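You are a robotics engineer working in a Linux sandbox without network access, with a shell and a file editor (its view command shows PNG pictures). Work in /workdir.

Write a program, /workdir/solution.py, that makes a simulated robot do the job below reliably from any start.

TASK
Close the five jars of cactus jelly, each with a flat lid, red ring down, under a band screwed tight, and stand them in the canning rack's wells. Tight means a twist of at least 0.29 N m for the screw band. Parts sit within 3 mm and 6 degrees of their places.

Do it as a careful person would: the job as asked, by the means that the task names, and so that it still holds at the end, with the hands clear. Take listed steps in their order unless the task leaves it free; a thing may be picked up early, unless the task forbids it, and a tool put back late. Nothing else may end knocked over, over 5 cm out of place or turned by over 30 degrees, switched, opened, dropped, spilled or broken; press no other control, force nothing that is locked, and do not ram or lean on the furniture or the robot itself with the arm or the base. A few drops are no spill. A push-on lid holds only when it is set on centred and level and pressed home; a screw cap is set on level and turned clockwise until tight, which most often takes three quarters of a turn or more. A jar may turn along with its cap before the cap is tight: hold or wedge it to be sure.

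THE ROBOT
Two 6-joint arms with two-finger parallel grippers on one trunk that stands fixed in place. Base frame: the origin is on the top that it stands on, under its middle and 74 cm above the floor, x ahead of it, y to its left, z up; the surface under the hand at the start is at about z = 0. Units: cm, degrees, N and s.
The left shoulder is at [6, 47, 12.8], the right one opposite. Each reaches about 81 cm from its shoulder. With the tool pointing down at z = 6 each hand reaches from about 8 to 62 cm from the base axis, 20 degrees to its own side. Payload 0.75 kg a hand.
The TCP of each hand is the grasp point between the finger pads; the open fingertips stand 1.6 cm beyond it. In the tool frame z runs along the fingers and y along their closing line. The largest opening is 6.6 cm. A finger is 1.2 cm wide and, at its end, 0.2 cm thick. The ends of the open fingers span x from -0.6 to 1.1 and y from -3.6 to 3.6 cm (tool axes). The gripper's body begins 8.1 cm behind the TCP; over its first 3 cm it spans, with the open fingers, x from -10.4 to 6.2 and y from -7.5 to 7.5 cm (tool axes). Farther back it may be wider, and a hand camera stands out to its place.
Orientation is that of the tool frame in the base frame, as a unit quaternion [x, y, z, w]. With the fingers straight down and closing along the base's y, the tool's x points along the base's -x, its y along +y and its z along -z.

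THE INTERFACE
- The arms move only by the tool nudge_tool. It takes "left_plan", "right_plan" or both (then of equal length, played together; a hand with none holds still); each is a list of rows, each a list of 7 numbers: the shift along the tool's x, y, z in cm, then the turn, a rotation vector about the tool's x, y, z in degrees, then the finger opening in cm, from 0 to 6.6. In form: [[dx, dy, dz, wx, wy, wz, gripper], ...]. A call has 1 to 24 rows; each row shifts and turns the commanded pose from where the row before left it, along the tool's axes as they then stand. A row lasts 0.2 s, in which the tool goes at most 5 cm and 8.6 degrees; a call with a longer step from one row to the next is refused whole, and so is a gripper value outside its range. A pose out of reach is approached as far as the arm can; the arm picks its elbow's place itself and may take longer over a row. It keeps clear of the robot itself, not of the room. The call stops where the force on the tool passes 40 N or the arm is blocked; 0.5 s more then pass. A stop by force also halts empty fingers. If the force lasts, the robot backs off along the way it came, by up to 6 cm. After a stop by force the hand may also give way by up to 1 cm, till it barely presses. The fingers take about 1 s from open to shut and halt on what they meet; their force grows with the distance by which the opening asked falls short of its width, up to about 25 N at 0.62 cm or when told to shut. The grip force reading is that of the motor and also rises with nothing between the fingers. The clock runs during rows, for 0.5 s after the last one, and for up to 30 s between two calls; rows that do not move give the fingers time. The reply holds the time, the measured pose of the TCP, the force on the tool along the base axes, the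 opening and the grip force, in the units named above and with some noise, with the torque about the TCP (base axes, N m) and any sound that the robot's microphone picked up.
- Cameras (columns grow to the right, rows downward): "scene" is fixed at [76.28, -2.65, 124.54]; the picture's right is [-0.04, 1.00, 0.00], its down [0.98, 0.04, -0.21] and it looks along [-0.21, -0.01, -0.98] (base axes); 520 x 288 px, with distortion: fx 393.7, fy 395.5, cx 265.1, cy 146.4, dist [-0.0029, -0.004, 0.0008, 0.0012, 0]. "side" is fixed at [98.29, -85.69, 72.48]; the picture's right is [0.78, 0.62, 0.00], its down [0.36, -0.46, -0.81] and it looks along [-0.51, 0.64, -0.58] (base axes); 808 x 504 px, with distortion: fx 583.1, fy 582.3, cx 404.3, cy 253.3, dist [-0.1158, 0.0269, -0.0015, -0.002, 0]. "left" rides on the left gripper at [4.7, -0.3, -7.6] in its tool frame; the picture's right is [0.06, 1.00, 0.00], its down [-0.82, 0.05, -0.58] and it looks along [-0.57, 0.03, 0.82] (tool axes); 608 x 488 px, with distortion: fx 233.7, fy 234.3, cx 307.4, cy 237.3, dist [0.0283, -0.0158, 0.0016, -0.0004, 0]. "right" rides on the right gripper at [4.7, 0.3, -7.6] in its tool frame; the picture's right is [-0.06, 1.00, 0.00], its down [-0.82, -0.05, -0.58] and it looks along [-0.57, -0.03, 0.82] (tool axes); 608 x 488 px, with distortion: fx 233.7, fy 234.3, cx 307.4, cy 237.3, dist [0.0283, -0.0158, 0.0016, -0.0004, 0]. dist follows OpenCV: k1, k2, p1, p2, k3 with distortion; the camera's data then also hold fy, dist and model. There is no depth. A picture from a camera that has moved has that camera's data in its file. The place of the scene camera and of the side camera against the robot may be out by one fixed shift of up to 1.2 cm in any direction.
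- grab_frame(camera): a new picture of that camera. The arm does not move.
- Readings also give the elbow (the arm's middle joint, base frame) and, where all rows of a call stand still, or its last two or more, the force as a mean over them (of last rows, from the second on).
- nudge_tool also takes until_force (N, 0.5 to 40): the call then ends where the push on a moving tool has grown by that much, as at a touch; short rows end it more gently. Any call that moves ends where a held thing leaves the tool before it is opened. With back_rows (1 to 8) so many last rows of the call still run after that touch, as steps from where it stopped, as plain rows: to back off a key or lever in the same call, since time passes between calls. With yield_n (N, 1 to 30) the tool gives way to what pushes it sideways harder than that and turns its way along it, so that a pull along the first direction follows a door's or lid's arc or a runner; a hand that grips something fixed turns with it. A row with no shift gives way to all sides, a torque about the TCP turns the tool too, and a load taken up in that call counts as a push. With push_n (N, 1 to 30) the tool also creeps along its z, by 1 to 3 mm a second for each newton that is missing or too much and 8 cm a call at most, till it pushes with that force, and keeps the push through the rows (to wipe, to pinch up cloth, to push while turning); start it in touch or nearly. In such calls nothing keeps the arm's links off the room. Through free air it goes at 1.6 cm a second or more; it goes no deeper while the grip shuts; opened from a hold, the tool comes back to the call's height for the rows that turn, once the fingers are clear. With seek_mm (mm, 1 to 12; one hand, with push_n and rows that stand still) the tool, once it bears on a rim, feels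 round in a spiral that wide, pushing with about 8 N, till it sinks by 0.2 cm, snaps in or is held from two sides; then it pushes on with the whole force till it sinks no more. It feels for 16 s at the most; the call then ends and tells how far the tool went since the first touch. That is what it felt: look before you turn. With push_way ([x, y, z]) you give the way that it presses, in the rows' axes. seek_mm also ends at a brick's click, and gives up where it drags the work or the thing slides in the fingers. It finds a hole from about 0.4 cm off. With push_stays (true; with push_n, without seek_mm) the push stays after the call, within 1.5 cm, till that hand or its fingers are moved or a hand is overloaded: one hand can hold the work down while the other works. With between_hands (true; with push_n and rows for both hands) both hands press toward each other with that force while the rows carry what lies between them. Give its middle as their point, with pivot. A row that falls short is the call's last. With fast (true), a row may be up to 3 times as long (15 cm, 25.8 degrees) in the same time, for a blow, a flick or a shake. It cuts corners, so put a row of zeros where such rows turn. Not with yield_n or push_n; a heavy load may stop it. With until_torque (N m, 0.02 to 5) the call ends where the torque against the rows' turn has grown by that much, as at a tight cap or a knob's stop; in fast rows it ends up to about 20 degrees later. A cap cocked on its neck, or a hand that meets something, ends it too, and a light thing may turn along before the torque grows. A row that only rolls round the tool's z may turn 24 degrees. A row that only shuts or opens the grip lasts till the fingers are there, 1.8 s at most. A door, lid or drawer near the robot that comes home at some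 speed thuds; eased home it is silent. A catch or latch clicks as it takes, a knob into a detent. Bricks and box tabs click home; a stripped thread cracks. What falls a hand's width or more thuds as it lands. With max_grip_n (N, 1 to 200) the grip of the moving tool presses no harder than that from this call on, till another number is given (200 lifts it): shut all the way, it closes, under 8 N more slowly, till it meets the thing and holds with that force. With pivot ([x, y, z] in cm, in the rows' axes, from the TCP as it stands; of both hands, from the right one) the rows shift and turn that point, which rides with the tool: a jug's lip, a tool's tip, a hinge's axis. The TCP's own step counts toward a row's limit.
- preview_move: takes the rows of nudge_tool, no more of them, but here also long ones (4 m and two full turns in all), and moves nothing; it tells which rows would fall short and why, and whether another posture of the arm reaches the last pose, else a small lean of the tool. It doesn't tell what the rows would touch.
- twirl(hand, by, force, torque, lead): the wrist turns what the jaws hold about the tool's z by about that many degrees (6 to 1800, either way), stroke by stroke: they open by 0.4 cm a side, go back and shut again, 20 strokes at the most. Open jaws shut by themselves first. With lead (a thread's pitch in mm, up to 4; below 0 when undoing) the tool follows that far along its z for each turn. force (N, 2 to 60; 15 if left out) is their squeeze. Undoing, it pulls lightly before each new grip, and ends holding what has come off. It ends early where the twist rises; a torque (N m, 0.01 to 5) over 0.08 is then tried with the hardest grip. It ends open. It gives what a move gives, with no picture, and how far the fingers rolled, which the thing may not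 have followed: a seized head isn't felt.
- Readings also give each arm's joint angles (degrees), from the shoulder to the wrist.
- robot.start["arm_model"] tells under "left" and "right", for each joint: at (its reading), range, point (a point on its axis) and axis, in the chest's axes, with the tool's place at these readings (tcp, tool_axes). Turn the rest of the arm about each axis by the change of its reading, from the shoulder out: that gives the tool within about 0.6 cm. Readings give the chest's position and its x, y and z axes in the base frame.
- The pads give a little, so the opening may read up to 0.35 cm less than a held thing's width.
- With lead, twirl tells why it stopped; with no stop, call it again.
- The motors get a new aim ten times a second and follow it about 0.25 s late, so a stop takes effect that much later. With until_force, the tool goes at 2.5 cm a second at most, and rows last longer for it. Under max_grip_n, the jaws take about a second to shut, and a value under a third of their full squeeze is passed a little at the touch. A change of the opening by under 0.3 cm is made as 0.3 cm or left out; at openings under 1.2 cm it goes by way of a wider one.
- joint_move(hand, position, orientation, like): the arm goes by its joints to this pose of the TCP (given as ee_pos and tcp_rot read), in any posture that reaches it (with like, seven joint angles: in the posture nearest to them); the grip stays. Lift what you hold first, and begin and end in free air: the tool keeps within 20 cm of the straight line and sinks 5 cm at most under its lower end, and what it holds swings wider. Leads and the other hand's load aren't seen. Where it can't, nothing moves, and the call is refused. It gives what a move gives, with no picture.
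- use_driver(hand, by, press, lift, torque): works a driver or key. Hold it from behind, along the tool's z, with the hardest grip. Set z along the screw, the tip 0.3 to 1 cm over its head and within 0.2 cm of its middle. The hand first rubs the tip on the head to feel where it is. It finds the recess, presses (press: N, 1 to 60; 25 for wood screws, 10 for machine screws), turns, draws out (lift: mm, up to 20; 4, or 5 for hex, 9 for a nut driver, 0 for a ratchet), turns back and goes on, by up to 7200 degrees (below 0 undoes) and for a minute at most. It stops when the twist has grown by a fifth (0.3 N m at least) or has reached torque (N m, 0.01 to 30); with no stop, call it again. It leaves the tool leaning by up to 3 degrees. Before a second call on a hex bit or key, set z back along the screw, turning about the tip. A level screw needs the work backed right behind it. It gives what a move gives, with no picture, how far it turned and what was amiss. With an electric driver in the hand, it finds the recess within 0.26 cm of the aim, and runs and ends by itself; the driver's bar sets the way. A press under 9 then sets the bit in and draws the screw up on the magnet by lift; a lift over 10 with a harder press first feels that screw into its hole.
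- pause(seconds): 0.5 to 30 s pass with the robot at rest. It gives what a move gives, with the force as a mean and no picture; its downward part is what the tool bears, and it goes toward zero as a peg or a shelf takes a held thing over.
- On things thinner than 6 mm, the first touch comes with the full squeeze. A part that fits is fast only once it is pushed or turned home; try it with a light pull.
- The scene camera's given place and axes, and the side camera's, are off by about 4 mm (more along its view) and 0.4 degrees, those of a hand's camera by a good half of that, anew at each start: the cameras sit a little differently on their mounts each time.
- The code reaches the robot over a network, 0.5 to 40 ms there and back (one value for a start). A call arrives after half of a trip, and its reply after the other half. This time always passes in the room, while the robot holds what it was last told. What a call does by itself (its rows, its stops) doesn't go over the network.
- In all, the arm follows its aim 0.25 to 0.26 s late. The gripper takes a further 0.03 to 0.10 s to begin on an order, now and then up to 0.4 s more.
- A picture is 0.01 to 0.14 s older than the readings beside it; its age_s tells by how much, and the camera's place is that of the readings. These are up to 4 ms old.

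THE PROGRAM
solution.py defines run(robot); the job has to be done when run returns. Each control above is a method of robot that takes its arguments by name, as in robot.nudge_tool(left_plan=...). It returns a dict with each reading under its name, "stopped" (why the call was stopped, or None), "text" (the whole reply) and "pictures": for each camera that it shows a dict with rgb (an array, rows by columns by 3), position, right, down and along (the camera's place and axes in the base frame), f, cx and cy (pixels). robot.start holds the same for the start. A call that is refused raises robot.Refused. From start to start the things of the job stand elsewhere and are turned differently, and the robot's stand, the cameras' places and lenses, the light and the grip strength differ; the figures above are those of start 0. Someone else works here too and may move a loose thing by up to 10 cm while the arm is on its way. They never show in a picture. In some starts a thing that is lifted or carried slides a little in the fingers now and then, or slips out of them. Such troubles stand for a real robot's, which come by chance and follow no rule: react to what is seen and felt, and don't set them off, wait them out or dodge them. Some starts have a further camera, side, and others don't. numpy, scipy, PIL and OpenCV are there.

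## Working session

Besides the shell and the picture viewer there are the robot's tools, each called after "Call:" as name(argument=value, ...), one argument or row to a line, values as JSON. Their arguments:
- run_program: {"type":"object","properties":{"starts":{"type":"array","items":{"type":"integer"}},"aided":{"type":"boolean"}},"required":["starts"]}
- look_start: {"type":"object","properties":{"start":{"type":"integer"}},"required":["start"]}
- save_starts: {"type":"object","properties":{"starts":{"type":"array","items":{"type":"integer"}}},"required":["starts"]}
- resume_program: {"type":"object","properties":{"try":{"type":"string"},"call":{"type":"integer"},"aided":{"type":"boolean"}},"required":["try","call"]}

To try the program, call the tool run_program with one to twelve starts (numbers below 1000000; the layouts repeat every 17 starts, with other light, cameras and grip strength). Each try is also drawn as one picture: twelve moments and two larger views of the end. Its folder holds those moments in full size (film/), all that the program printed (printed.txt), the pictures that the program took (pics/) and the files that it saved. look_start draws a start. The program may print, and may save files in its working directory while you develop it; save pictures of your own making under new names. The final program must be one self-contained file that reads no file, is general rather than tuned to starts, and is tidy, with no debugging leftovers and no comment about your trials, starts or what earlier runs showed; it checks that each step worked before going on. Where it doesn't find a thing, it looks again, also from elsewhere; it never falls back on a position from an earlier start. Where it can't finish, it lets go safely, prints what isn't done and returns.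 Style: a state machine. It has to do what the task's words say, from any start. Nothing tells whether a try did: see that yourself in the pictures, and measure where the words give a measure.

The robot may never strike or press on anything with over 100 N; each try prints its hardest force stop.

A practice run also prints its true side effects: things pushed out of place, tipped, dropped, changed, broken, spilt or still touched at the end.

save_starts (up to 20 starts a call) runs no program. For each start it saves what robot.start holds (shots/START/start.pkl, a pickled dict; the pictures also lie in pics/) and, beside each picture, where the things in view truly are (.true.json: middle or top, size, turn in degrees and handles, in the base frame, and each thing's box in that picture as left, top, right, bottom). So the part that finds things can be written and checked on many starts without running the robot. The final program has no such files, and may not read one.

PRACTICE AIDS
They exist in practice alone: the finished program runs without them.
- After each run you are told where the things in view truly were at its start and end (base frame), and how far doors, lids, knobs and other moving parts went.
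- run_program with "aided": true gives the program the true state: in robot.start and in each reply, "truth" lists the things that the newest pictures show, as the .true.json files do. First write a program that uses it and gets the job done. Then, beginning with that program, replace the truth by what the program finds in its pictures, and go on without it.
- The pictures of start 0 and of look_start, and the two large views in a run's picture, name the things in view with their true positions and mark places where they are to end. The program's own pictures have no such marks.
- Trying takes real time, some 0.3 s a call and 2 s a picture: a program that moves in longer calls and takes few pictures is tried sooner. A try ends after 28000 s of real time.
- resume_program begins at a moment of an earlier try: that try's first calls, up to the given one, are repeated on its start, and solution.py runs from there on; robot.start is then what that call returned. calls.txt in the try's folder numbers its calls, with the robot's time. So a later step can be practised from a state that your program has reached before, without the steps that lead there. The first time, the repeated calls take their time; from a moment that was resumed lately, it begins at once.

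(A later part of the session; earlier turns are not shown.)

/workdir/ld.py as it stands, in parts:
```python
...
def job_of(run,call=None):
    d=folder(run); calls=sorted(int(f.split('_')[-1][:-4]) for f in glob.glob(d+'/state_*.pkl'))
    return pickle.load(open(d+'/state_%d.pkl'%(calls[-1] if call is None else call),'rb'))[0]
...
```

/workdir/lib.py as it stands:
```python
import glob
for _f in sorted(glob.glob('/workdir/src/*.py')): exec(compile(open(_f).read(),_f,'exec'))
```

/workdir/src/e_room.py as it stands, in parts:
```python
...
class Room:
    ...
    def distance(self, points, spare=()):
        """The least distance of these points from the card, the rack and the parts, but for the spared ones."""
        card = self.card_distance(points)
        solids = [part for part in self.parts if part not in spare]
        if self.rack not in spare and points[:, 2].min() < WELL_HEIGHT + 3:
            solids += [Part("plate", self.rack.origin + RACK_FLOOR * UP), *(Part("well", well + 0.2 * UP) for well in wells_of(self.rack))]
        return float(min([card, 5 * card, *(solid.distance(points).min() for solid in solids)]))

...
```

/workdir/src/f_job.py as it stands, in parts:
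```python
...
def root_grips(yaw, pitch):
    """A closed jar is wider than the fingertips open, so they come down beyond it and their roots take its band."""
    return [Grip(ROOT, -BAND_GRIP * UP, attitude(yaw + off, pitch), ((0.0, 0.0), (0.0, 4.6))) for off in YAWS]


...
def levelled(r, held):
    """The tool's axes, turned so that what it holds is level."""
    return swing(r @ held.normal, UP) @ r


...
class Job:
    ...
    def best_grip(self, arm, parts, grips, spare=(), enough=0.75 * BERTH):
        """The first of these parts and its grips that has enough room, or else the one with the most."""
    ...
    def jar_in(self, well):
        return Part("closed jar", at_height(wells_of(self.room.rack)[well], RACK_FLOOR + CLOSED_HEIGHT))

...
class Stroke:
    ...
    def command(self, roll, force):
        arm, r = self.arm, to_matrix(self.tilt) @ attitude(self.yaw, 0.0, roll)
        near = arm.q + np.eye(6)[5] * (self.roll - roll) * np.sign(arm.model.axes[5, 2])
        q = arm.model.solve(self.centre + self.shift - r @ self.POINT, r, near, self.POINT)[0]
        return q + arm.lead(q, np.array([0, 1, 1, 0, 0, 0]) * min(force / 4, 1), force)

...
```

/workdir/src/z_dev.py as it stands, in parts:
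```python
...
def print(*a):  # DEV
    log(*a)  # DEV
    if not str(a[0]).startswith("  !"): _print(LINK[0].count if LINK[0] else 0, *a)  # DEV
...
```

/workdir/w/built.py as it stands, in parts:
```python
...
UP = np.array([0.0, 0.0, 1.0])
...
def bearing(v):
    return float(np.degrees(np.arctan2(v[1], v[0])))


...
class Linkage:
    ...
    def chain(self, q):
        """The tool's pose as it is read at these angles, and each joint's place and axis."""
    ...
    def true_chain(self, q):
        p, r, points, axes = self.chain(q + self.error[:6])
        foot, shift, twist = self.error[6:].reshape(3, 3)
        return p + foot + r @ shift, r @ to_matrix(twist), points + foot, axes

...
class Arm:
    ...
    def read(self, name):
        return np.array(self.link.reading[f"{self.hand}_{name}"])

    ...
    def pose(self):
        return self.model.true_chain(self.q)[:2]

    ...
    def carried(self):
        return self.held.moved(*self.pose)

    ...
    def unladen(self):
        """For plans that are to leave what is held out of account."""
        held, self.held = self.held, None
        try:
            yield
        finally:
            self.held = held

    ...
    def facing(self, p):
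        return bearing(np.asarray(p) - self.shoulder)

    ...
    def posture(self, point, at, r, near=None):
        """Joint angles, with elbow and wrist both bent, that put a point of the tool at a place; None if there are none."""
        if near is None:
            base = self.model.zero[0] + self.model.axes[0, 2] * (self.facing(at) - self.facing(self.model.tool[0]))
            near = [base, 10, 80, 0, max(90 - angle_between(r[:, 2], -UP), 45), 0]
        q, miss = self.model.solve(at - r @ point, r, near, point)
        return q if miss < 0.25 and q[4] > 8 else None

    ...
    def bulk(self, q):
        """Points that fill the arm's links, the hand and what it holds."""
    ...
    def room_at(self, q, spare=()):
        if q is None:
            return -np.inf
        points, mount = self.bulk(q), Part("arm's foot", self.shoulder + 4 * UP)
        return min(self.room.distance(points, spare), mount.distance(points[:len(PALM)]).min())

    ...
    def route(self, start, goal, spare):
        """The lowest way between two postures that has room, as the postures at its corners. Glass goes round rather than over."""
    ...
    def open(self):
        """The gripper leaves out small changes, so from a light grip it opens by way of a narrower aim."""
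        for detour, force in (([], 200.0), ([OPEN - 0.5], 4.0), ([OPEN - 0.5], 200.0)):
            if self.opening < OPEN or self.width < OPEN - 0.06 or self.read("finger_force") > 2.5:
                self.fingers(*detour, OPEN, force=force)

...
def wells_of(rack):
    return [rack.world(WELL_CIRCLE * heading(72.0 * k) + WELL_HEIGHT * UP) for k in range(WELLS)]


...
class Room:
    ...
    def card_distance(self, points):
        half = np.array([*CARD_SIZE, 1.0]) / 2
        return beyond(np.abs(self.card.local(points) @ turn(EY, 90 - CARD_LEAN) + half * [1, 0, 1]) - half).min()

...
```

View /workdir/w/a.png

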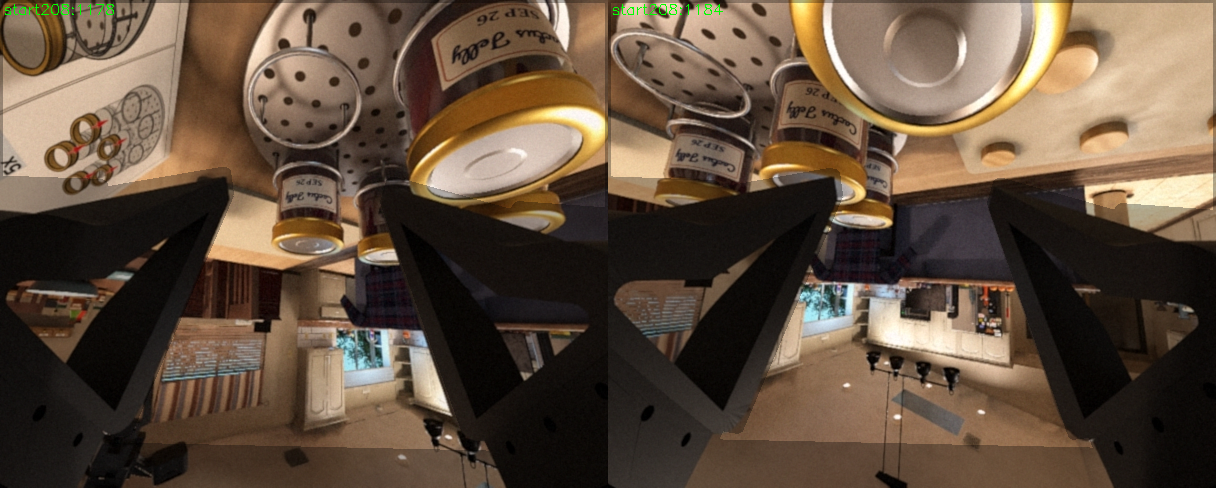

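```bash
cd /workdir && awk '$1>=1190 && $1<=1222' runs/093_start208/calls.txt | cut -c1-200; python - <<'E'
from ld import *
job=job_of('093_start208',1193)
a=job.left
print(a.held.centre,a.held.normal, job.room.rack.origin, wells_of(job.room.rack))
print({k:v.centre for k,v in job.stowed.items()})
for c in (1200,1201,1203,1204,1220):
    j=job_of('093_start208',c); a=j.left
    print(c,a.pose[0],a.pose[1][:,2],a.carried.foot if a.held else None,a.width,a.read('contact_force'),a.q, a.room_at(a.q), j.room.card_distance(a.bulk(a.q)))
E
```

```text
1190 1799.7 s nudge_tool
1191 1801.9 s nudge_tool
1192 1802.8 s nudge_tool
1193 1805.2 s nudge_tool
1194 1809.5 s nudge_tool
1195 1814.7 s nudge_tool
1196 1816.8 s nudge_tool
1197 1818.8 s nudge_tool
1198 1819.5 s nudge_tool
1199 1820.2 s nudge_tool
1200 1823.4 s nudge_tool
1201 1825.8 s nudge_tool
1202 1830.0 s nudge_tool
1203 1831.5 s nudge_tool
1204 1833.6 s nudge_tool
1205 1837.8 s nudge_tool
1206 1840.4 s nudge_tool
1207 1842.7 s nudge_tool
1208 1844.7 s nudge_tool
1209 1846.4 s nudge_tool
1210 1848.1 s nudge_tool
1211 1849.9 s nudge_tool
1212 1851.6 s nudge_tool
1213 1853.2 s nudge_tool
1214 1853.9 s nudge_tool
1215 1854.8 s nudge_tool
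1216 1855.6 s nudge_tool
1217 1857.1 s nudge_tool
1218 1859.0 s nudge_tool
1219 1859.8 s nudge_tool
1220 1860.7 s nudge_tool
1221 1862.9 s nudge_tool
1222 1865.7 s nudge_tool
[ 0.62  0.   -4.72] [-0.69 -0.   -0.72] [47.94 -8.73  0.  ] [array([54.65, -3.79,  3.65]), array([45.32, -0.82,  3.65]), array([39.61, -8.78,  3.65]), array([ 45.42, -16.67,   3.65]), array([ 54.71, -13.58,   3.65])]
{4: array([ 54.71, -13.58,  10.82]), 3: array([ 45.42, -16.67,  10.82]), 0: array([54.65, -3.79, 10.82]), 1: array([45.32, -0.82, 10.82])}
1200 [ 40.75 -13.27  12.33] [ 0.15 -0.72 -0.68] [ 40.29 -10.04   5.07] 6.17 [1.2 1.1 6.8] [ 55.43  48.17  47.18  24.25  42.72 -33.03] 0.16707734885471393 2.4815441224191614
1201 [ 40.86 -13.72  18.22] [ 0.16 -0.74 -0.65] [ 40.49 -10.73  10.86] 6.17 [-9.5 14.4 -8.1] [ 55.45  48.03  37.13  21.57  50.38 -28.41] 0.5568631815637934 2.9197818209070907
1203 [ 41.63 -13.34  17.69] [ 0.18 -0.71 -0.68] [ 40.93 -10.11  10.44] 6.17 [-8.  12.3 -7.6] [ 55.32  49.8   33.7   17.98  53.19 -23.19] 0.5548912868271278 2.781756474937097
1204 [ 41.32 -13.07  23.84] [ 0.21 -0.82 -0.53] [ 41.09 -11.21  16.1 ] 6.17 [ 12.6 -17.5  -2.1] [ 54.58  40.94  44.1   26.58  42.55 -30.9 ] 5.273629081126975 5.273629081126975
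1220 [39.58  6.06 14.16] [ 0.18 -0.82 -0.54] [39.34  8.02  6.45] 6.52 [ 1.2 -1.7 -3.4] [ 39.44  15.3  105.84  76.3   33.04 -95.8 ] 3.363321615071464 6.249681987870595
```

View /workdir/runs/093_start208/film/11_2027s.png

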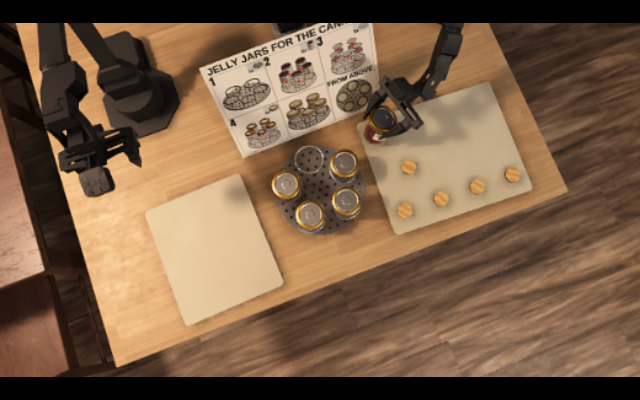

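```bash
cd /workdir && python - <<'E'
from ld import *
job=job_of('093_start208',1193); arm=job.left
class R: pass
ring, foot = wells_of(job.room.rack)[2], arm.held.foot
with arm.unladen():
    grip = job.best_grip(arm, [job.jar_in(2)], lambda jar: root_grips(arm.facing(ring), 44), [job.room.rack])[1]
r=levelled(grip.r, arm.held)
print('yaw',bearing(grip.ahead),arm.facing(ring), r[:,2])
goal=arm.posture(foot,ring+2*UP,r)
cs=arm.route(arm.q,goal,())
for c in cs: 
    p,rr=arm.model.true_chain(c)[:2]; print(c,p+rr@foot-ring, arm.room_at(c), job.room.card_distance(arm.bulk(c)))
for dz in (2,0.8,-1.5,-2.85):
    q=arm.posture(foot,ring+dz*UP,r); p,rr=arm.model.true_chain(q)[:2]
    print(dz,q,p,arm.room_at(q,[job.room.rack]),job.room.card_distance(arm.bulk(q)),[round(float(j.distance(arm.bulk(q)).min()),2) for j in job.stowed.values()])
j=job_of('093_start208',1200); a=j.left
print(a.q,a.bias,arm.bias, [round(float(k.distance(a.bulk(a.q)).min()),2) for k in job.stowed.values()])
print(arm.model.error, a.command[0], a.model.chain(a.q)[0])
E
cat src/e_room.py | sed -n 95,166p
```

```text
yaw -78.92716631714879 -58.92716631714878 [ 0.13 -0.68 -0.72]
[ 52.78  14.61 102.8  -41.34  27.09  58.45] [-0.67 19.63  1.76] 4.076918360508348 5.553626653916022
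[ 52.78   9.84  95.56 -30.12  37.04  45.37] [-0.67 19.63  8.6 ] 6.151099874157272 8.765314683536115
[ 55.84  48.3   31.96  16.3   59.51 -21.18] [-0.13 -0.03  8.55] 2.8042576791208695 2.910101804898306
[ 55.38  47.85  45.32  21.49  48.29 -29.6 ] [-0. -0.  2.] 0.9760636493174742 2.646905604603712
2 [ 55.38  47.85  45.32  21.49  48.29 -29.6 ] [ 40.31 -12.43  12.69] 0.9760636493174742 2.646905604603712 [7.82, 0.98, 6.74, 2.4]
0.8 [ 55.38  48.17  47.03  22.23  46.43 -30.69] [ 40.31 -12.43  11.49] 0.564624006933931 2.5135473505967565 [7.58, 0.56, 6.05, 2.4]
-1.5 [ 55.38  49.08  49.73  23.76  43.13 -32.81] [ 40.31 -12.43   9.19] 0.564625079351325 2.215458028147342 [6.92, 0.56, 5.28, 1.4]
-2.85 [ 55.38  49.79  51.01  24.71  41.34 -34.09] [ 40.31 -12.43   7.84] 0.5646270764801846 2.0167820067297693 [6.29, 0.56, 4.81, 1.12]
[ 55.43  48.17  47.18  24.25  42.72 -33.03] [ 0.27 -2.43  2.5   1.72 -2.29 -1.15] [ 0.22 -1.14  1.27  0.01 -0.37 -0.12] [7.23, 0.17, 6.26, 2.67]
[-0.47  0.03  0.4   1.15 -0.64 -3.79 -0.5   0.17  0.35 -0.12 -0.07 -0.11 -0.07 -0.01  0.07] [ 39.86 -13.15  10.95] [ 40.94 -13.55  11.92]
    given = np.array([centres[k][:2] for k in numbers])

    def misfit(x):
        gaps = (np.array(wells_of(Spot(*x)))[numbers, :2] - given) * np.array(weights)[:, None]
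        return np.r_[gaps.ravel(), 0.02 * (x[2] - guess.yaw)]

    return Spot(*least_squares(misfit, [*guess.origin[:2], guess.yaw], loss="soft_l1", f_scale=0.06).x)


class Room:
    """The fixtures and the loose parts as they were last seen."""

    def __init__(self):
        self.parts = []
        self.card = self.mat = self.board = self.rack = self.scene_pose = None

    def fit(self, scene, feet):
        """Finds the fixtures. The plates under the arms' feet tell where the scene camera truly is."""
        self.card = fit_outline(scene, "card", (28, -5, 0), (14, 16, 24))
        masked = scene.copy()
        self.hide_card(masked)
        errors = [camera_error(masked, *plate_edges(feet), (7, 7, 5, 3, 2, 1.5), most_roll) for most_roll in (0.0, 1.0)]
        shift, roll, _ = max(errors, key=lambda error: error[2])
        log("scene", shift, roll, _)  # DEV
        scene.origin, scene.axes = self.scene_pose = scene.origin + shift, scene.axes @ turn(scene.axes[2], roll).T
        self.card = fit_outline(scene, "card", (*self.card.origin[:2], self.card.yaw), (2.5, 2.5, 3))
        self.mat = fit_outline(scene, "mat", (52, 28, 0), (14, 14, 15))
        self.board = fit_outline(scene, "board", (52, -40, 0), (14, 14, 15))
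        self.rack = self.rack_in(scene)

    def rack_in(self, scene):
        scene.origin, scene.axes = self.scene_pose
        return fit_outline(scene, "rack", (50, -5, 0), (20, 20, 0))

    def floor(self, point):
        """The height of the surface under a point."""
        if max(self.mat.inside(point, MAT_SIZE), self.board.inside(point, BOARD_SIZE)) > 0:
            return MAT_TOP
        return RACK_FLOOR if apart(point, self.rack.origin) < RACK_RADIUS else 0.0

    def card_distance(self, points):
        half = np.array([*CARD_SIZE, 1.0]) / 2
        return beyond(np.abs(self.card.local(points) @ turn(EY, 90 - CARD_LEAN) + half * [1, 0, 1]) - half).min()

    def distance(self, points, spare=()):
        """The least distance of these points from the card, the rack and the parts, but for the spared ones."""
        card = self.card_distance(points)
        solids = [part for part in self.parts if part not in spare]
        if self.rack not in spare and points[:, 2].min() < WELL_HEIGHT + 3:
            solids += [Part("plate", self.rack.origin + RACK_FLOOR * UP), *(Part("well", well + 0.2 * UP) for well in wells_of(self.rack))]
        return float(min([card, 5 * card, *(solid.distance(points).min() for solid in solids)]))

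    def hide_card(self, shot):
        """Its drawings of bands and jars are not to be taken for parts."""
        face = box((-CARD_SIZE[0], 0), np.array([-0.5, 0.5]) * CARD_SIZE[1], (0, 0))
        shot.hide_ahead(self.card.world(face @ turn(EY, 90 - CARD_LEAN).T), 2)

    def of_kind(self, *kinds):
        return [part for part in self.parts if part.kind in kinds]

    def at(self, part):
        """What is now known to be in a part's place."""
        return next((known for known in self.of_kind(part.kind) if apart(known.centre, part.centre) < 3.5), part)

    def forget(self, *parts):
        self.parts = [part for part in self.parts if part not in parts]

    def learn(self, part):
        """Takes note of a part, in place of whatever was known to be there."""
        self.forget(*[known for known in self.parts if apart(known.middle, part.middle) < 3.5])
        self.parts.append(part)
        return part
```

```bash
cd /workdir && cat src/a_base.py | sed -n 1,92p | grep -n "PAD\|ROOT\|TIP_\|BULK\|WAIST" ; grep -n "^PAD\|^TIP\|ROOT *[,=]\|^BULK" src/*.py | head; for r in 210 214; do echo; echo $r; grep -n "twists\|Band\|Trouble\|stop\|work shows band" runs/093_start$r/log.txt | cut -d: -f2- | cut -c1-150 | head -62; done
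```

```text
src/b_vision.py:8:BULK = {"lid": (3.36, 0.3), "band": (3.7, 1.65), "jar": (3.4, 9.6), "closed jar": (3.7, 10.02), "lying jar": (3.4, 9.6),
src/b_vision.py:35:TIP_Z, TIP_FRONT, TIP_BACK, TIP_THICK = 1.56, -0.09, 0.88, 0.21
src/b_vision.py:37:PAD, HEEL = np.array([0.4, 0.0, TIP_Z]), np.array([TIP_BACK, 0.0, TIP_Z])
src/b_vision.py:39:WAIST, ROOT = np.array([1.28, 0.0, -0.44]), np.array([1.88, 0.0, -3.44])
src/f_job.py:97:    return [Grip(ROOT, -BAND_GRIP * UP, attitude(yaw + off, pitch), ((0.0, 0.0), (0.0, 4.6))) for off in YAWS]
src/f_job.py:880:            arm.travel(ROOT, jar.centre - back * grip.ahead + (clear + up) * UP, grip.r, spare, exact=0.15)
src/f_job.py:886:        arm.put(ROOT, jar.centre + (clear + 0.3) * UP, step=0.7, exact=0.06)
src/f_job.py:887:        arm.put(ROOT, jar.centre + 0.3 * UP, step=0.35, exact=0.1)
src/f_job.py:888:        arm.put(ROOT, jar.centre + grip.offset, step=0.3)

210
60 Trouble: the fingers have missed the band's wall
184 work shows band off 0.05 rise 1.01 lean 0.8
207 twists [] 0.17156799397035472
211 work shows band off 0.21 rise 0.46 lean 0.4
233 twists [0.14] 0.17156799397035472
236 work shows band off 0.94 rise 0.46 lean 0.7
256 twists wedged [0.52 0.09 0.02] 0.17156799397035472
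260 work shows band off 0.30 rise 0.40 lean 0.4
278 twists wedged [0.39 0.06 0.15] 0.17156799397035472
282 work shows band off 0.43 rise 0.37 lean 0.2
296 twists [0.19 0.21 0.29] 0.17156799397035472
299 work shows band off 0.37 rise 0.40 lean 0.4
323 twists wedged [] 0.17156799397035472
327 work shows band off 0.29 rise 0.41 lean 0.5
350 twists wedged [] 0.17156799397035472
354 work shows band off 0.35 rise 0.39 lean 0.4
377 twists wedged [] 0.17156799397035472
381 work shows band off 0.23 rise 0.38 lean 0.5
383 work shows band off 0.01 rise 0.39 lean 0.5
418 work shows band off 0.12 rise 0.57 lean 0.9
451 work shows band off 0.09 rise 0.46 lean 1.5
551 work shows band off 0.08 rise 1.03 lean 0.8
577 twists [] 0.17242700917451814
581 work shows band off 0.23 rise 0.49 lean 1.0
604 twists [0.13 0.2  0.22] 0.17242700917451814
607 work shows band off 0.71 rise 0.39 lean 0.2
638 twists wedged [ 0.38  0.4  -0.05] 0.17242700917451814
638 Band 2 has taken a twist of 0.38 N m.
641 work shows band off 0.26 rise 0.40 lean 0.2
643 work shows band off 0.01 rise 0.40 lean 0.2
677 work shows band off 0.42 rise 0.60 lean 1.0
700   ! stop 700 ['right_ee_pos: [47.83, 3.04, 13.26]', 'right_contact_force: [-0.7, -2.4, -0.5]', 'right_gripper_width: 5.0', 'right_elbow: [20.79, -
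700 Trouble: stopped in row 1 (right hand): the held thing left the tool
706 work shows band off 0.37 rise 0.12 lean 40.4
706 Trouble: the closed jar stands askew
708 work shows band off 0.39 rise 0.13 lean 40.3
708 Trouble: the closed jar stands askew
710 work shows band off 0.36 rise 0.12 lean 40.9
710 Trouble: the closed jar stands askew
712 work shows band off 0.33 rise 0.04 lean 38.0
712 Trouble: the closed jar stands askew
714 work shows band off 0.31 rise 0.21 lean 39.9
714 Trouble: the closed jar stands askew
716 work shows band off 0.34 rise 0.12 lean 40.3
716 Trouble: the closed jar stands askew
718 work shows band off 0.37 rise 0.11 lean 40.2
718 Trouble: the closed jar stands askew
720 work shows band off 0.39 rise 0.13 lean 40.2
720 Trouble: the closed jar stands askew

214
173 work shows band off 0.03 rise 0.97 lean 1.3
196 twists [] 0.11925131474086707
199 work shows band off 0.24 rise 0.69 lean 1.2
220 twists [] 0.11925131474086707
223 work shows band off 0.35 rise 0.48 lean 0.6
255 twists wedged [ 0.02  0.03  0.14  0.02  0.01  0.03 -0.01  0.11 -0.09] 0.11925131474086707
258 work shows band off 0.17 rise 0.40 lean 0.1
273 twists wedged [] 0.11925131474086707
277 work shows band off 0.22 rise 0.40 lean 0.2
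296 twists [0.21 0.4  0.46 0.57] 0.11925131474086707
296 Band 1 has taken a twist of 0.43 N m.
299 work shows band off 0.06 rise 0.36 lean 0.4
301 work shows band off 0.02 rise 0.38 lean 0.2
339 work shows band off 0.23 rise 0.44 lean 1.5
373 work shows band off 0.22 rise 0.50 lean 1.2
465 work shows band off 0.03 rise 0.92 lean 1.0
487 twists [] 0.11925131474086707
490 work shows band off 0.30 rise 0.68 lean 0.7
509 twists [] 0.11925131474086707
512 work shows band off 0.28 rise 0.44 lean 0.2
534 twists wedged [] 0.11925131474086707
538 work shows band off 0.05 rise 0.41 lean 0.3
563 twists wedged [] 0.11925131474086707
567 work shows band off 0.06 rise 0.40 lean 0.3
583 twists [0.27 0.43 0.45 0.44] 0.11925131474086707
583 Band 2 has taken a twist of 0.44 N m.
586 work shows band off 0.40 rise 0.37 lean 0.1
588 work shows band off 0.01 rise 0.38 lean 0.0
621 work shows band off 0.26 rise 0.45 lean 1.7
661 work shows band off 0.42 rise 0.50 lean 0.9
748 work shows band off 0.10 rise 0.94 lean 0.9
766 twists [] 0.11925131474086707
769 work shows band off 0.33 rise 0.67 lean 1.4
786 twists [] 0.11925131474086707
789 work shows band off 0.30 rise 0.52 lean 0.8
813 twists wedged [] 0.11925131474086707
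817 work shows band off 0.07 rise 0.45 lean 0.3
839   ! stop 839 ['left_ee_pos: [39.32, 12.46, 12.6]', 'left_contact_force: [0.2, -1.9, 2.1]', 'left_gripper_width: 5.94', 'left_elbow: [19.68, 33.38,
839 Trouble: stopped in row 1 (left hand): the force on the tool passed its limit at 43 N (the readings are from after the stop)
845 work shows band off 0.07 rise 0.43 lean 0.1
847 work shows band off 0.07 rise 0.43 lean 0.3
865 twists [0.2] 0.11925131474086707
868 work shows band off 0.39 rise 0.34 lean 0.2
887 twists wedged [0.1  0.09 0.08 0.11] 0.11925131474086707
892 work shows band off 1.25 rise 0.40 lean 0.3
911 twists wedged [0.22] 0.11925131474086707
915 work shows band off 0.49 rise 0.38 lean 0.2
931 twists wedged [] 0.11925131474086707
935 work shows band off 0.30 rise 0.38 lean 0.1
937 work shows band off 0.03 rise 0.38 lean 0.2
973 work shows band off 0.27 rise 0.50 lean 1.8
1010 work shows band off 0.26 rise 0.57 lean 1.9
1106 work shows band off 0.05 rise 0.93 lean 1.3
1122 twists [] 0.11925131474086707
1125 work shows band off 0.34 rise 0.68 lean 0.6
1144 twists [] 0.11925131474086707
1147 work shows band off 0.30 rise 0.46 lean 0.3
1173 twists wedged [] 0.11925131474086707
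1177 work shows band off 0.03 rise 0.44 lean 0.4
1202 twists wedged [] 0.11925131474086707
1206 work shows band off 0.10 rise 0.39 lean 0.3
1225 twists [0.29 0.5  0.55 0.42] 0.11925131474086707
```

```bash
cd /workdir && awk '$1>=211 && $1<=378' runs/093_start210/log.txt | grep -v "^[0-9]* top\|== insp" | sed 's/  */ /g' | cut -c1-110 | head -100
```

```text
211 work shows band off 0.21 rise 0.46 lean 0.4
211 == tighten t 342 real 529
215 band [-0.01 -0.13 0.11] 0.6902173913043478
224 roll -162 8 e [-0.01 -0.03 0.09] F [ 3.7 -4.4 13.6] T [-0.45 -0.03 0.07] w 6.29 
225 roll -162 18 e [-0.02 -0. 0.09] F [-0.4 1.2 17.3] T [-0.23 0.3 -0.06] w 6.26 
226 roll -132 18 e [-0.08 -0.1 0.04] F [ 2.1 -2.7 19. ] T [-0.33 0.08 -0.14] w 6.26 
227 roll -102 18 e [-0.19 -0.12 0. ] F [-0.6 -1.5 18.8] T [-0.2 0.11 -0.15] w 6.26 
228 roll -72 18 e [-0.25 -0.12 -0.02] F [-1.6 -0.6 17.7] T [-0.12 0.08 -0.14] w 6.26 
229 roll -42 18 e [-0.34 -0.09 -0.09] F [ 0.7 -4.2 21. ] T [-0.49 0.1 -0.19] w 6.26 
230 roll -12 18 e [-0.46 0.1 -0.08] F [-9.1 7.6 19.3] T [-0.25 -0.07 -0.26] w 6.26 
231 roll 18 18 e [ 0.29 0.77 -0.08] F [-7.7 9. 18. ] T [-0.28 -0.09 -0.31] w 6.29 
232 roll 18 0 e [0.66 0.07 0.25] F [-2.8 3.7 -0.6] T [-0.03 0.09 -0.04] w 6.29 
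233 twists [0.14] 0.17156799397035472
236 work shows band off 0.94 rise 0.46 lean 0.7
236 == tighten t 380 real 599
239 band [ 0.05 -0.21 -0.02] 0.7158469945355191
246 roll -162 8 e [ 0.04 -0.1 -0.04] F [ 2.4 -3.7 12.1] T [ 0.22 0.08 -0.01] w 4.59 
247 roll -162 18 e [ 0.03 -0.07 -0.06] F [ 2.8 -4.9 19.2] T [ 0.38 0.2 -0.04] w 4.59 
248 roll -159 28 e [-0.07 0.01 -0.19] F [ 2.6 -3.2 27.7] T [-0.34 0.29 -0.17] w 4.54 
249 roll -156 28 e [-0.05 -0.05 -0.16] F [ 0.4 -2.6 29.5] T [-0.32 0.37 -0.34] w 4.51 
251 roll -150 28 e [-0.25 -0.14 -0.15] F [ 1.4 -4.1 32.7] T [-0.45 0.41 -0.69] w 5.16 
252 roll -144 28 e [-0.42 -0.19 -0.05] F [-0.5 -2.2 34.3] T [-1.1 0.25 -0.26] w 5.18 
253 roll -138 28 e [-0.73 -0.37 -0.04] F [-6.6 3.1 26.9] T [-0.69 0.39 -0.19] w 5.78 
255 roll -138 0 e [0.22 0.43 0.27] F [-6.6 6.5 -2.3] T [-0.09 0.01 -0.04] w 4.59 
256 twists wedged [0.52 0.09 0.02] 0.17156799397035472
260 work shows band off 0.30 rise 0.40 lean 0.4
260 == tighten t 423 real 684
263 band [ 0.05 -0.18 0.05] 0.6935483870967742
268 roll -162 8 e [ 0.05 -0.05 -0.05] F [ 3.2 -2.6 11.8] T [ 0.31 0.04 -0.04] w 4.59 
269 roll -162 18 e [-0.06 -0.01 -0.19] F [ 3.7 -3.6 19. ] T [-0.29 0.21 0.01] w 4.56 
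270 roll -159 28 e [-0.04 -0.05 -0.2 ] F [ 3.8 -3.2 32.7] T [-0.41 0.35 -0.24] w 4.56 
271 roll -156 28 e [-0.03 -0.07 -0.18] F [-1.1 1.2 25.5] T [-0.33 0.28 -0.32] w 4.54 
273 roll -150 28 e [-0.34 -0.12 -0.15] F [-2.6 1.6 29.2] T [-0.26 0.3 -0.57] w 5.24 
274 roll -144 28 e [-0.47 -0.22 -0.05] F [-2. 2. 29.6] T [-0.88 0.24 -0.23] w 5.24 
275 roll -138 28 e [-0.55 -0.43 -0.06] F [-5.4 3.3 26.1] T [-0.65 0.43 -0.32] w 5.27 
277 roll -138 0 e [-0.11 0.01 0.07] F [-5.4 4.8 -1.8] T [-0.03 0.07 -0.1 ] w 4.62 
278 twists wedged [0.39 0.06 0.15] 0.17156799397035472
282 work shows band off 0.43 rise 0.37 lean 0.2
282 == tighten t 464 real 775
285 band [ 0.03 -0.17 0.07] 0.7243243243243244
289 roll -162 8 e [-0.02 -0.13 0.04] F [ 4.8 -3.8 14.7] T [-0.43 -0.06 0.04] w 6.29 
290 roll -162 18 e [-0.05 -0.11 0.03] F [-2.3 3. 17. ] T [-0.19 0.3 0.01] w 6.29 
291 roll -132 18 e [-0.26 -0.42 0.03] F [ 4.1 -7. 20.7] T [-0.5 0.14 -0.28] w 6.29 
292 roll -102 18 e [-0.41 -0.05 0.03] F [-0.4 -1.9 20.7] T [-0.37 0.17 -0.36] w 6.29 
293 roll -92 28 e [-0.52 -0.09 0.04] F [-6.8 3.5 28.1] T [-0.3 0.3 -0.38] w 6.29 
294 roll -82 28 e [-0.65 -0.18 0.04] F [-9. 5.1 28. ] T [-0.16 0.22 -0.46] w 6.29 
295 roll -82 0 e [0.16 0.18 0.11] F [-5.2 5.6 -1.9] T [-0.1 0.07 -0.11] w 6.29 
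296 twists [0.19 0.21 0.29] 0.17156799397035472
299 work shows band off 0.37 rise 0.40 lean 0.4
299 == tighten t 494 real 824
302 band [ 0.04 -0.21 0.04] 0.6994535519125683
311 roll -162 8 e [ 0.17 0. -0.02] F [-3.6 3. 6.4] T [0.3 0.22 0.02] w 4.62 
312 roll -162 18 e [ 0.17 0.03 -0.03] F [ 0.2 0.3 16. ] T [0.38 0.31 0.05] w 4.62 
313 roll -159 28 e [ 0.25 0.15 -0.04] F [ 2.6 -2.8 30.6] T [ 0.71 0.33 -0.16] w 4.59 
314 roll -156 28 e [ 0.23 0.23 -0.06] F [ 2.3 -1.9 31.8] T [ 0.61 0.27 -0.14] w 4.59 
315 roll -153 28 e [ 0.18 0.3 -0.08] F [ 3.2 -2. 34. ] T [ 0.46 0.12 -0.29] w 4.59 
316 roll -150 28 e [ 0.22 0.39 -0.05] F [ 2.1 -0.2 34.3] T [ 0.39 0.18 -0.24] w 4.59 
317 roll -147 28 e [ 0.22 0.48 -0.06] F [ 0.7 1.5 32.8] T [ 0.43 0.29 -0.23] w 4.59 
318 roll -144 28 e [ 0.27 0.55 -0.06] F [-0.3 2. 31.9] T [ 0.39 0.3 -0.25] w 4.59 
319 roll -141 28 e [ 0.3 0.6 -0.07] F [-2. 6.8 31.6] T [ 0.2 0.11 -0.32] w 4.59 
322 roll -141 0 e [-0.29 -0.51 0.11] F [-1. 1.8 -1.1] T [ 0.01 -0.08 0.02] w 4.62 
323 twists wedged [] 0.17156799397035472
327 work shows band off 0.29 rise 0.41 lean 0.5
327 == tighten t 537 real 907
330 band [ 0.03 -0.19 0.04] 0.7081081081081081
339 roll -162 8 e [ 0.08 0.04 -0.02] F [-3.1 3.6 8.3] T [0.26 0.24 0.03] w 4.62 
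340 roll -162 18 e [ 0.12 0.08 -0.04] F [ 2. -1.6 19.3] T [ 0.47 0.16 -0.02] w 4.59 
341 roll -159 28 e [ 0.16 0.21 -0.05] F [ 1.7 -2.3 31.7] T [ 0.51 0.1 -0.16] w 4.59 
342 roll -156 28 e [ 0.07 0.24 -0.06] F [-0.3 2.7 29.4] T [ 0.53 0.21 -0.17] w 4.59 
343 roll -153 28 e [ 0.11 0.3 -0.06] F [-2.3 3.1 31. ] T [ 0.48 0.34 -0.22] w 4.59 
344 roll -150 28 e [ 0.16 0.39 -0.08] F [-0.2 2. 30.9] T [ 0.44 0.3 -0.26] w 4.59 
345 roll -147 28 e [ 0.15 0.47 -0.05] F [-4.4 8. 29.6] T [ 0.43 0.39 -0.22] w 4.59 
346 roll -144 28 e [ 0.24 0.56 -0.09] F [ 0.2 3.9 31.3] T [ 0.23 0.15 -0.28] w 4.59 
349 roll -144 0 e [-0.06 -0.4 0.2 ] F [-3.1 4.3 -1.4] T [ 0.04 -0.04 0.03] w 4.56 
350 twists wedged [] 0.17156799397035472
354 work shows band off 0.35 rise 0.39 lean 0.4
354 == tighten t 579 real 983
357 band [ 0.03 -0.17 0.06] 0.7189189189189189
366 roll -162 8 e [ 0.21 -0.07 -0.03] F [ 4.3 -4.9 14. ] T [0.3 0.01 0.02] w 4.56 
367 roll -162 18 e [ 0.2 -0.07 -0.04] F [ 2.7 -4. 20.2] T [ 0.37 0.06 -0.04] w 4.59 
368 roll -159 28 e [ 0.19 0.09 -0.06] F [ 4.9 -6.2 32.7] T [ 0.58 0.17 -0.19] w 4.59 
369 roll -156 28 e [ 0.2 0.16 -0.07] F [ 4. -4.6 34. ] T [ 0.52 0.17 -0.21] w 4.56 
370 roll -153 28 e [ 0.2 0.25 -0.08] F [-0.2 -1.3 32.7] T [ 0.56 0.32 -0.24] w 4.56 
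371 roll -150 28 e [ 0.17 0.34 -0.08] F [ 0.5 0.1 33.9] T [ 0.51 0.27 -0.23] w 4.56 
372 roll -147 28 e [ 0.16 0.41 -0.08] F [ 0.4 1. 34.1] T [ 0.37 0.15 -0.28] w 4.56 
373 roll -144 28 e [ 0.15 0.45 -0.09] F [ 0. 2. 33.9] T [ 0.24 0.14 -0.29] w 4.54 
376 roll -144 0 e [ 0.08 0.08 -0.07] F [-4.7 5.7 -3.1] T [0.12 0.03 0.05] w 4.59 
377 twists wedged [] 0.17156799397035472
```

```bash
cd /workdir && awk '$1>=748 && $1<=932' runs/093_start214/log.txt | grep -v "^[0-9]* top\|== \|  ! stop" | sed 's/  */ /g' | cut -c1-84 | head -110
```

```text
748 work shows band off 0.10 rise 0.94 lean 0.9
751 band [ 0.03 -0.24 0.06] 0.7282608695652174
756 roll -162 8 e [0.09 0.02 0.1 ] F [ 2.7 -3. 13.4] T [ 0.28 -0.03 -0.01] w 6.30 
757 roll -162 18 e [0.07 0.04 0.09] F [ 0.1 0.9 17.5] T [ 0.37 0.18 -0.02] w 6.30 
758 roll -132 18 e [-0.07 0.07 0.03] F [ 2. -2.1 19. ] T [ 0.21 0.08 -0.14] w 6.30 
759 roll -102 18 e [-0.16 0.14 0.01] F [ 1. -1.9 21.8] T [ 0.16 0.05 -0.15] w 6.30 
760 roll -72 18 e [-0.2 0.26 -0.01] F [-0.6 0.5 21.9] T [-0.03 0.12 -0.1 ] w 6.30 
761 roll -42 18 e [-0.14 0.37 -0.03] F [-6.1 6.3 18.7] T [ 0.16 0.11 -0.09] w 6.30 
762 roll -12 18 e [ 0.02 0.47 -0.06] F [-8. 8.9 17.9] T [ 0.26 -0.06 -0.04] w 6.30 
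763 roll 18 18 e [ 0.26 0.57 -0.14] F [-3.6 7.7 18.7] T [ 0.36 0.19 -0.01] w 6.30 
764 roll 48 18 e [ 0.48 0.58 -0.2 ] F [-2.2 6.9 18.5] T [ 0.32 0.06 -0.05] w 6.30 
765 roll 48 0 e [-0.13 -0.59 0.1 ] F [-6.3 7.6 -3.2] T [-0.08 -0. -0.04] w 6.30 
766 twists [] 0.11925131474086707
769 work shows band off 0.33 rise 0.67 lean 1.4
772 band [-0.01 -0.26 0.06] 0.6956521739130435
777 roll -162 8 e [-0.01 0.02 0.08] F [ 0.1 -0.4 11.5] T [ 0.17 0.19 -0.03] w 6.30 
778 roll -162 18 e [-0.02 0.03 0.08] F [ 1.8 -3.9 19.7] T [ 0.24 -0.01 -0.07] w 6.30
779 roll -132 18 e [-0.16 0.1 0.03] F [-0.6 1.2 21.4] T [ 0.18 0.01 -0.16] w 6.30 
780 roll -102 18 e [-0.19 0.22 0.02] F [-4.4 3.3 20.2] T [ 0.19 -0.01 -0.09] w 6.30 
781 roll -72 18 e [-0.17 0.37 -0.03] F [-3. 3.2 20.3] T [-0. 0.12 -0.07] w 6.30 
782 roll -42 18 e [-0.01 0.48 -0.04] F [-5.2 6.1 19.7] T [ 0.04 0.08 -0.05] w 6.30 
783 roll -12 18 e [ 0.2 0.57 -0.09] F [-6. 8.4 19.9] T [ 0.17 -0. -0.01] w 6.30 
784 roll 18 18 e [ 0.4 0.59 -0.14] F [-5.8 10.6 19.2] T [ 0.39 0.04 -0.04] w 6.30 
785 roll 18 0 e [-0.09 -0.42 -0.06] F [-5.9 6.1 -2.9] T [-0.03 0.07 0.03] w 6.30 
786 twists [] 0.11925131474086707
789 work shows band off 0.30 rise 0.52 lean 0.8
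792 band [ 0.03 -0.27 0. ] 0.8097826086956522
800 roll -162 8 e [-0.05 0.06 0.02] F [ 2.6 -2.4 10.7] T [-0.2 0.08 0.01] w 4.59 
801 roll -162 18 e [-0.1 0.05 -0.02] F [ 2.9 -3.7 20.5] T [-0.36 0.07 -0.06] w 4.59 
802 roll -159 28 e [-0.23 0.04 -0.04] F [-3.2 1.4 27.3] T [-0.5 0.31 -0.13] w 4.59 
803 roll -156 28 e [-0.25 0.04 -0.04] F [-3.4 1.8 28.2] T [-0.57 0.3 -0.13] w 4.59 
804 roll -153 28 e [-0.2 0.07 -0.07] F [-3.1 2.8 28.4] T [-0.53 0.22 -0.15] w 4.59 
805 roll -150 28 e [-0.18 0.06 -0.09] F [-5.8 5. 28.3] T [-0.55 0.17 -0.12] w 4.59 
806 roll -147 28 e [-0.21 0.07 -0.1 ] F [-6.1 5.2 28.1] T [-0.54 0.19 -0.14] w 4.62 
807 roll -144 28 e [-0.16 0.1 -0.1 ] F [-5.9 5.7 27.7] T [-0.67 0.25 -0.13] w 4.62 
808 roll -141 28 e [-0.17 0.08 -0.14] F [-7.6 6.7 25.2] T [-0.52 0.21 -0.08] w 4.62 
809 roll -138 28 e [-0.08 -0.04 -0.15] F [-2.4 1.8 29.4] T [-0.71 0.16 -0.09] w 4.62
810 roll -135 28 e [ 0.16 0.09 -0.16] F [-3.1 2.7 29.2] T [ 0.64 -0.06 -0.11] w 4.55
811 roll -132 28 e [ 0.29 0.14 -0.2 ] F [-2.1 2.7 29.4] T [ 0.76 0.01 -0.12] w 4.55 
812 roll -132 0 e [ 0.25 0.01 -0.14] F [-3. 2.5 -2. ] T [ 0.07 0.03 -0.11] w 4.59 
813 twists wedged [] 0.11925131474086707
817 work shows band off 0.07 rise 0.45 lean 0.3
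820 band [ 0.01 -0.24 0.06] 0.782608695652174
829 roll -162 8 e [ 0.01 0.14 -0. ] F [-1.2 0.4 7.8] T [-0.13 0.22 -0.03] w 4.59 
830 roll -162 18 e [-0.01 0.13 -0.01] F [ 0.1 0.2 17.5] T [-0.28 0.27 0.02] w 4.59 
831 roll -159 28 e [-0.14 0.08 -0.07] F [ 0.2 0.5 26.8] T [-0.48 0.38 -0.06] w 4.59 
832 roll -156 28 e [-0.21 0.08 -0.09] F [-2.2 2.5 28.1] T [-0.55 0.21 -0.09] w 4.59 
833 roll -153 28 e [-0.23 0.1 -0.11] F [-4.7 5. 25.9] T [-0.46 0.34 -0.1 ] w 4.59 
834 roll -150 28 e [-0.14 0.11 -0.11] F [-7. 6.4 25.6] T [-0.49 0.27 -0.09] w 4.59 
835 roll -147 28 e [-0.09 0.1 -0.13] F [-3. 3.1 27.6] T [-0.77 0.28 -0.1 ] w 4.59 
836 roll -144 28 e [-0.09 0.1 -0.16] F [-7.4 6.8 26.8] T [-0.45 0.3 -0.08] w 4.59 
837 roll -141 28 e [-0.03 -0.03 -0.17] F [-1.9 2. 30.3] T [-0.71 0.2 -0.05] w 4.62 
838 roll -138 28 e [-0.04 -0.02 -0.17] F [-7.7 6.9 27. ] T [-0.28 0.2 -0.13] w 4.59 
839 Trouble: stopped in row 1 (left hand): the force on the tool passed its limit at
845 work shows band off 0.07 rise 0.43 lean 0.1
847 work shows band off 0.07 rise 0.43 lean 0.3
851 band [ 0.03 -0.27 0.01] 0.8097826086956522
860 roll -162 8 e [0.05 0.07 0.07] F [ 0.8 0.1 10.9] T [-0.07 0.15 0.04] w 6.30 
861 roll -162 18 e [0.04 0.08 0.07] F [ 2.5 -3.1 20.8] T [ 0.04 -0.03 0.02] w 6.30 
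862 roll -132 18 e [-0.1 0.13 0.03] F [-1.8 1.4 16.4] T [ 0.43 0.19 -0.1 ] w 6.30 
863 roll -102 18 e [0.36 0.63 0. ] F [ 0.8 2.6 19.8] T [ 0.18 0.05 -0.32] w 6.30 
864 roll -102 0 e [-0.08 -0.04 0.05] F [-0.8 -0.2 -0.1] T [-0.06 -0.03 0. ] w 6.30 
865 twists [0.2] 0.11925131474086707
868 work shows band off 0.39 rise 0.34 lean 0.2
872 band [ 0.03 -0.25 0.08] 0.7880434782608695
876 roll -162 8 e [-0.04 0.06 0. ] F [-1.4 0.8 9.1] T [-0.17 0.21 0.03] w 4.59 
877 roll -162 18 e [-0.12 0.04 -0.03] F [ 1.3 -1.6 18.3] T [-0.35 0.11 0. ] w 4.59 
878 roll -159 28 e [-0.11 -0.03 -0.07] F [ 0.4 -0.4 28.3] T [-0.56 0.25 -0.18] w 4.5
879 roll -156 28 e [-0.11 -0.12 -0.05] F [-3.6 2.4 24.4] T [-0.3 0.33 -0.19] w 4.55 
881 roll -150 28 e [-0.08 0.02 -0.01] F [-1.3 0.5 25.5] T [-0.34 0.03 -0.22] w 5.25 
882 roll -144 28 e [-0.26 -0.2 -0.03] F [-5.8 3.5 24.5] T [-0.31 0.29 -0.21] w 5.25 
883 roll -138 28 e [-0.46 -0.38 -0.02] F [-4.5 1.6 25.3] T [-0.25 0.2 -0.2 ] w 5.25 
884 roll -132 28 e [-0.69 -0.56 -0.03] F [-7.8 2.6 26.4] T [-0.21 0.05 -0.23] w 5.25
886 roll -132 0 e [0.01 0.07 0.04] F [-3.4 1.4 -1.2] T [-0.11 0.05 -0.09] w 4.52 
887 twists wedged [0.1 0.09 0.08 0.11] 0.11925131474086707
892 work shows band off 1.25 rise 0.40 lean 0.3
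895 band [ 0.02 -0.28 0.03] 0.7967032967032966
899 roll -162 8 e [-0.03 0.03 0.02] F [-2.5 2.7 9.1] T [-0.24 0.21 -0. ] w 4.55 
900 roll -162 18 e [-0.08 0.01 -0.03] F [-0.4 -0.4 18.4] T [-0.29 0.19 -0.04] w 4.55
901 roll -159 28 e [-0.13 0.07 -0.08] F [-1.6 2.5 29.4] T [-0.65 0.38 -0.05] w 4.55 
902 roll -156 28 e [-0.19 0.14 -0.08] F [-5.7 7.6 25.9] T [-0.57 0.38 -0.07] w 4.55 
903 roll -153 28 e [-0.05 0.26 -0.16] F [-7.2 6.8 26.9] T [ 0.68 0.14 -0.15] w 4.55 
904 roll -150 28 e [ 0. 0.35 -0.19] F [-7.9 8. 26.9] T [ 0.65 0.11 -0.27] w 4.55 
905 roll -147 28 e [ 0.05 0.43 -0.18] F [-9.5 10.4 28.3] T [ 0.41 0.23 -0.21] w 4.55
906 roll -144 28 e [ 0.16 0.51 -0.2 ] F [-5.9 7.3 32.2] T [ 0.23 -0.03 -0.25] w 4.55
908 roll -138 28 e [ 0.54 0.6 -0.18] F [-4.7 7.9 29.2] T [ 0.27 0.08 -0.34] w 5.12 
910 roll -138 0 e [ 0.38 -0.16 -0.07] F [-1.9 5. -1.3] T [ 0.02 -0.08 0.01] w 4.55 
911 twists wedged [0.22] 0.11925131474086707
915 work shows band off 0.49 rise 0.38 lean 0.2
918 band [ 0.03 -0.26 0.06] 0.7934782608695652
922 roll -162 8 e [ 0.01 -0.05 -0.01] F [ 1.5 -2.5 11.6] T [-0.19 -0.02 -0.02] w 4.5
923 roll -162 18 e [-0.01 -0.03 -0.01] F [ 5.4 -5.7 19.9] T [-0.36 0.09 0.01] w 4.59
924 roll -159 28 e [-0.08 -0.14 -0.06] F [ 4.2 -4.7 29.9] T [-0.5 0.17 -0.12] w 4.59
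925 roll -156 28 e [-0.05 -0.21 -0.06] F [ 3.7 -4.9 28.2] T [-0.54 0.16 -0.19] w 4.5
926 roll -153 28 e [-0.15 -0.27 -0.08] F [ 2.5 -3. 29.2] T [-0.47 0.2 -0.21] w 4.59 
927 roll -150 28 e [-0.23 -0.36 -0.07] F [-1.1 -1. 25.8] T [-0.2 0.37 -0.21] w 4.59 
930 roll -150 0 e [-1.02 -0.58 -0.05] F [-2.5 -2.2 3.5] T [-0.31 -0.03 -0.05] w 4.65
931 twists wedged [] 0.11925131474086707
```

```bash
cd /workdir && cat > t92.py <<'E'
import re,glob,sys,numpy as np
np.set_printoptions(precision=2,suppress=True,linewidth=200)
def vec(s): return np.array([float(v) for v in s.split()])
def strokes(run):
    out=[];cur=None;rise=None
    for l in open(run+'/log.txt'):
        if m:=re.match(r'\d+ work shows band off (\S+) rise (\S+)',l):
            rise=float(m[2])
            if out and 'off' not in out[-1]: out[-1]['off']=float(m[1])
        elif m:=re.match(r'(\d+) band \[(.*?)\]',l): cur=dict(call=int(m[1]),fix=vec(m[2]),rise=rise,rows=[])
        elif (m:=re.match(r'\d+ +roll +(-?\d+) +(\d+) e \[(.*?)\] F \[(.*?)\] T \[(.*?)\] w (\S+)',l)) and cur: cur['rows'].append(np.r_[int(m[1]),int(m[2]),vec(m[3]),vec(m[4]),vec(m[5]),float(m[6])])
        elif (m:=re.match(r'\d+ twists( wedged)? \[(.*?)\] (\S+)',l)) and cur:
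            cur.update(wedged=bool(m[1]),tw=vec(m[2]),free=float(m[3]),rows=np.array(cur['rows'])); out.append(cur); cur=None
        elif 'has taken' in l: out[-1]['tight']=True
    return out
if __name__=='__main__':
  for run in sorted(glob.glob('runs/093_*')+glob.glob('runs/091_*')):
    S=strokes(run); ds=[];fx=[]
    for s in S:
        if s['wedged'] or s['rise']<0.62: continue
        R=s['rows'][1:-1]; R=R[(-R[:,10]<s['free']+0.1)]
        if len(R)<5: continue
        z=R[:,2]+1j*R[:,3]; A=np.c_[np.ones(len(R)),np.exp(-1j*np.radians(R[:,0]+162))]
        x=np.linalg.lstsq(A,z,rcond=None)[0]; ds.append([x[0].real,x[0].imag,np.abs(A@x-z).std(),R[-1,0]]); fx.append(s['fix'][:2])
    ds=np.array(ds); n=len(S); w=sum(s['wedged'] for s in S)
    if len(ds): print(run[5:],'c',np.median(ds[:,:2],0),'sd',ds[:,:2].std(0),'res %.2f'%ds[:,2].mean(),'end %d'%ds[:,3].mean(),'fix',np.median(fx,0),'strokes',n,'wedged',w,'tight W/F',sum(s['wedged'] for s in S if 'tight' in s),sum(not s['wedged'] for s in S if 'tight' in s))
E
python t92.py
```

```text
091_start170 c [-0.12 -0.08] sd [0.07 0.04] res 0.03 end 126 fix [ 0.15 -0.18] strokes 14 wedged 3 tight W/F 0 0
091_start172 c [-0.04  0.1 ] sd [0.01 0.01] res 0.02 end 160 fix [-0.13 -0.11] strokes 10 wedged 0 tight W/F 0 0
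091_start173 c [-0.12 -0.04] sd [0.02 0.01] res 0.02 end 160 fix [ 0.06 -0.06] strokes 8 wedged 0 tight W/F 0 0
091_start175 c [0.04 0.16] sd [0.01 0.01] res 0.02 end 160 fix [ 0.06 -0.11] strokes 13 wedged 3 tight W/F 0 0
091_start176 c [-0.04  0.08] sd [0.02 0.01] res 0.02 end 160 fix [ 0.27 -0.51] strokes 14 wedged 4 tight W/F 0 0
091_start177 c [0.09 0.09] sd [0. 0.] res 0.01 end 160 fix [ 0.1  -0.15] strokes 2 wedged 0 tight W/F 0 0
091_start181 c [-0.06  0.08] sd [0.02 0.01] res 0.02 end 160 fix [ 0.08 -0.15] strokes 8 wedged 0 tight W/F 0 0
091_start182 c [0.01 0.1 ] sd [0.01 0.01] res 0.01 end 160 fix [-0.23 -0.08] strokes 21 wedged 10 tight W/F 0 0
091_start183 c [0.02 0.02] sd [0.03 0.02] res 0.03 end 160 fix [-0.04 -0.17] strokes 10 wedged 0 tight W/F 0 0
091_start184 c [-0.15 -0.03] sd [0.01 0.01] res 0.01 end 160 fix [ 0.01 -0.22] strokes 8 wedged 0 tight W/F 0 0
091_start185 c [0.12 0.11] sd [0.02 0.02] res 0.01 end 160 fix [ 0.03 -0.13] strokes 12 wedged 2 tight W/F 0 0
093_start205 c [0.11 0.09] sd [0.01 0.01] res 0.03 end 160 fix [-0.01 -0.11] strokes 10 wedged 0 tight W/F 0 5
093_start207 c [-0.08 -0.01] sd [0.04 0.02] res 0.03 end 160 fix [-0.02 -0.16] strokes 13 wedged 2 tight W/F 2 3
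093_start208 c [0.1  0.06] sd [0.03 0.01] res 0.02 end 160 fix [-0.22  0.23] strokes 10 wedged 0 tight W/F 0 5
093_start210 c [-0.1   0.02] sd [0.01 0.  ] res 0.03 end 160 fix [ 0.02 -0.18] strokes 11 wedged 6 tight W/F 1 0
093_start211 c [0.05 0.12] sd [0.03 0.02] res 0.01 end 160 fix [-0.18  0.12] strokes 10 wedged 0 tight W/F 0 5
093_start212 c [-0.12 -0.01] sd [0. 0.] res 0.02 end 160 fix [ 0.15 -0.22] strokes 2 wedged 0 tight W/F 0 1
093_start213 c [-0.01  0.14] sd [0.01 0.02] res 0.01 end 160 fix [-0.18 -0.12] strokes 10 wedged 0 tight W/F 0 5
093_start214 c [0.14 0.24] sd [0.03 0.02] res 0.03 end 27 fix [ 0.01 -0.24] strokes 26 wedged 11 tight W/F 0 4
093_start217 c [-0.05  0.08] sd [0.02 0.01] res 0.01 end 160 fix [-0.17 -0.13] strokes 10 wedged 0 tight W/F 0 5
093_start218 c [-0.15  0.01] sd [0.02 0.  ] res 0.05 end 160 fix [ 0.11 -0.1 ] strokes 13 wedged 7 tight W/F 2 0
093_start220 c [0.08 0.1 ] sd [0.02 0.01] res 0.01 end 160 fix [ 0.09 -0.32] strokes 8 wedged 0 tight W/F 0 4
```

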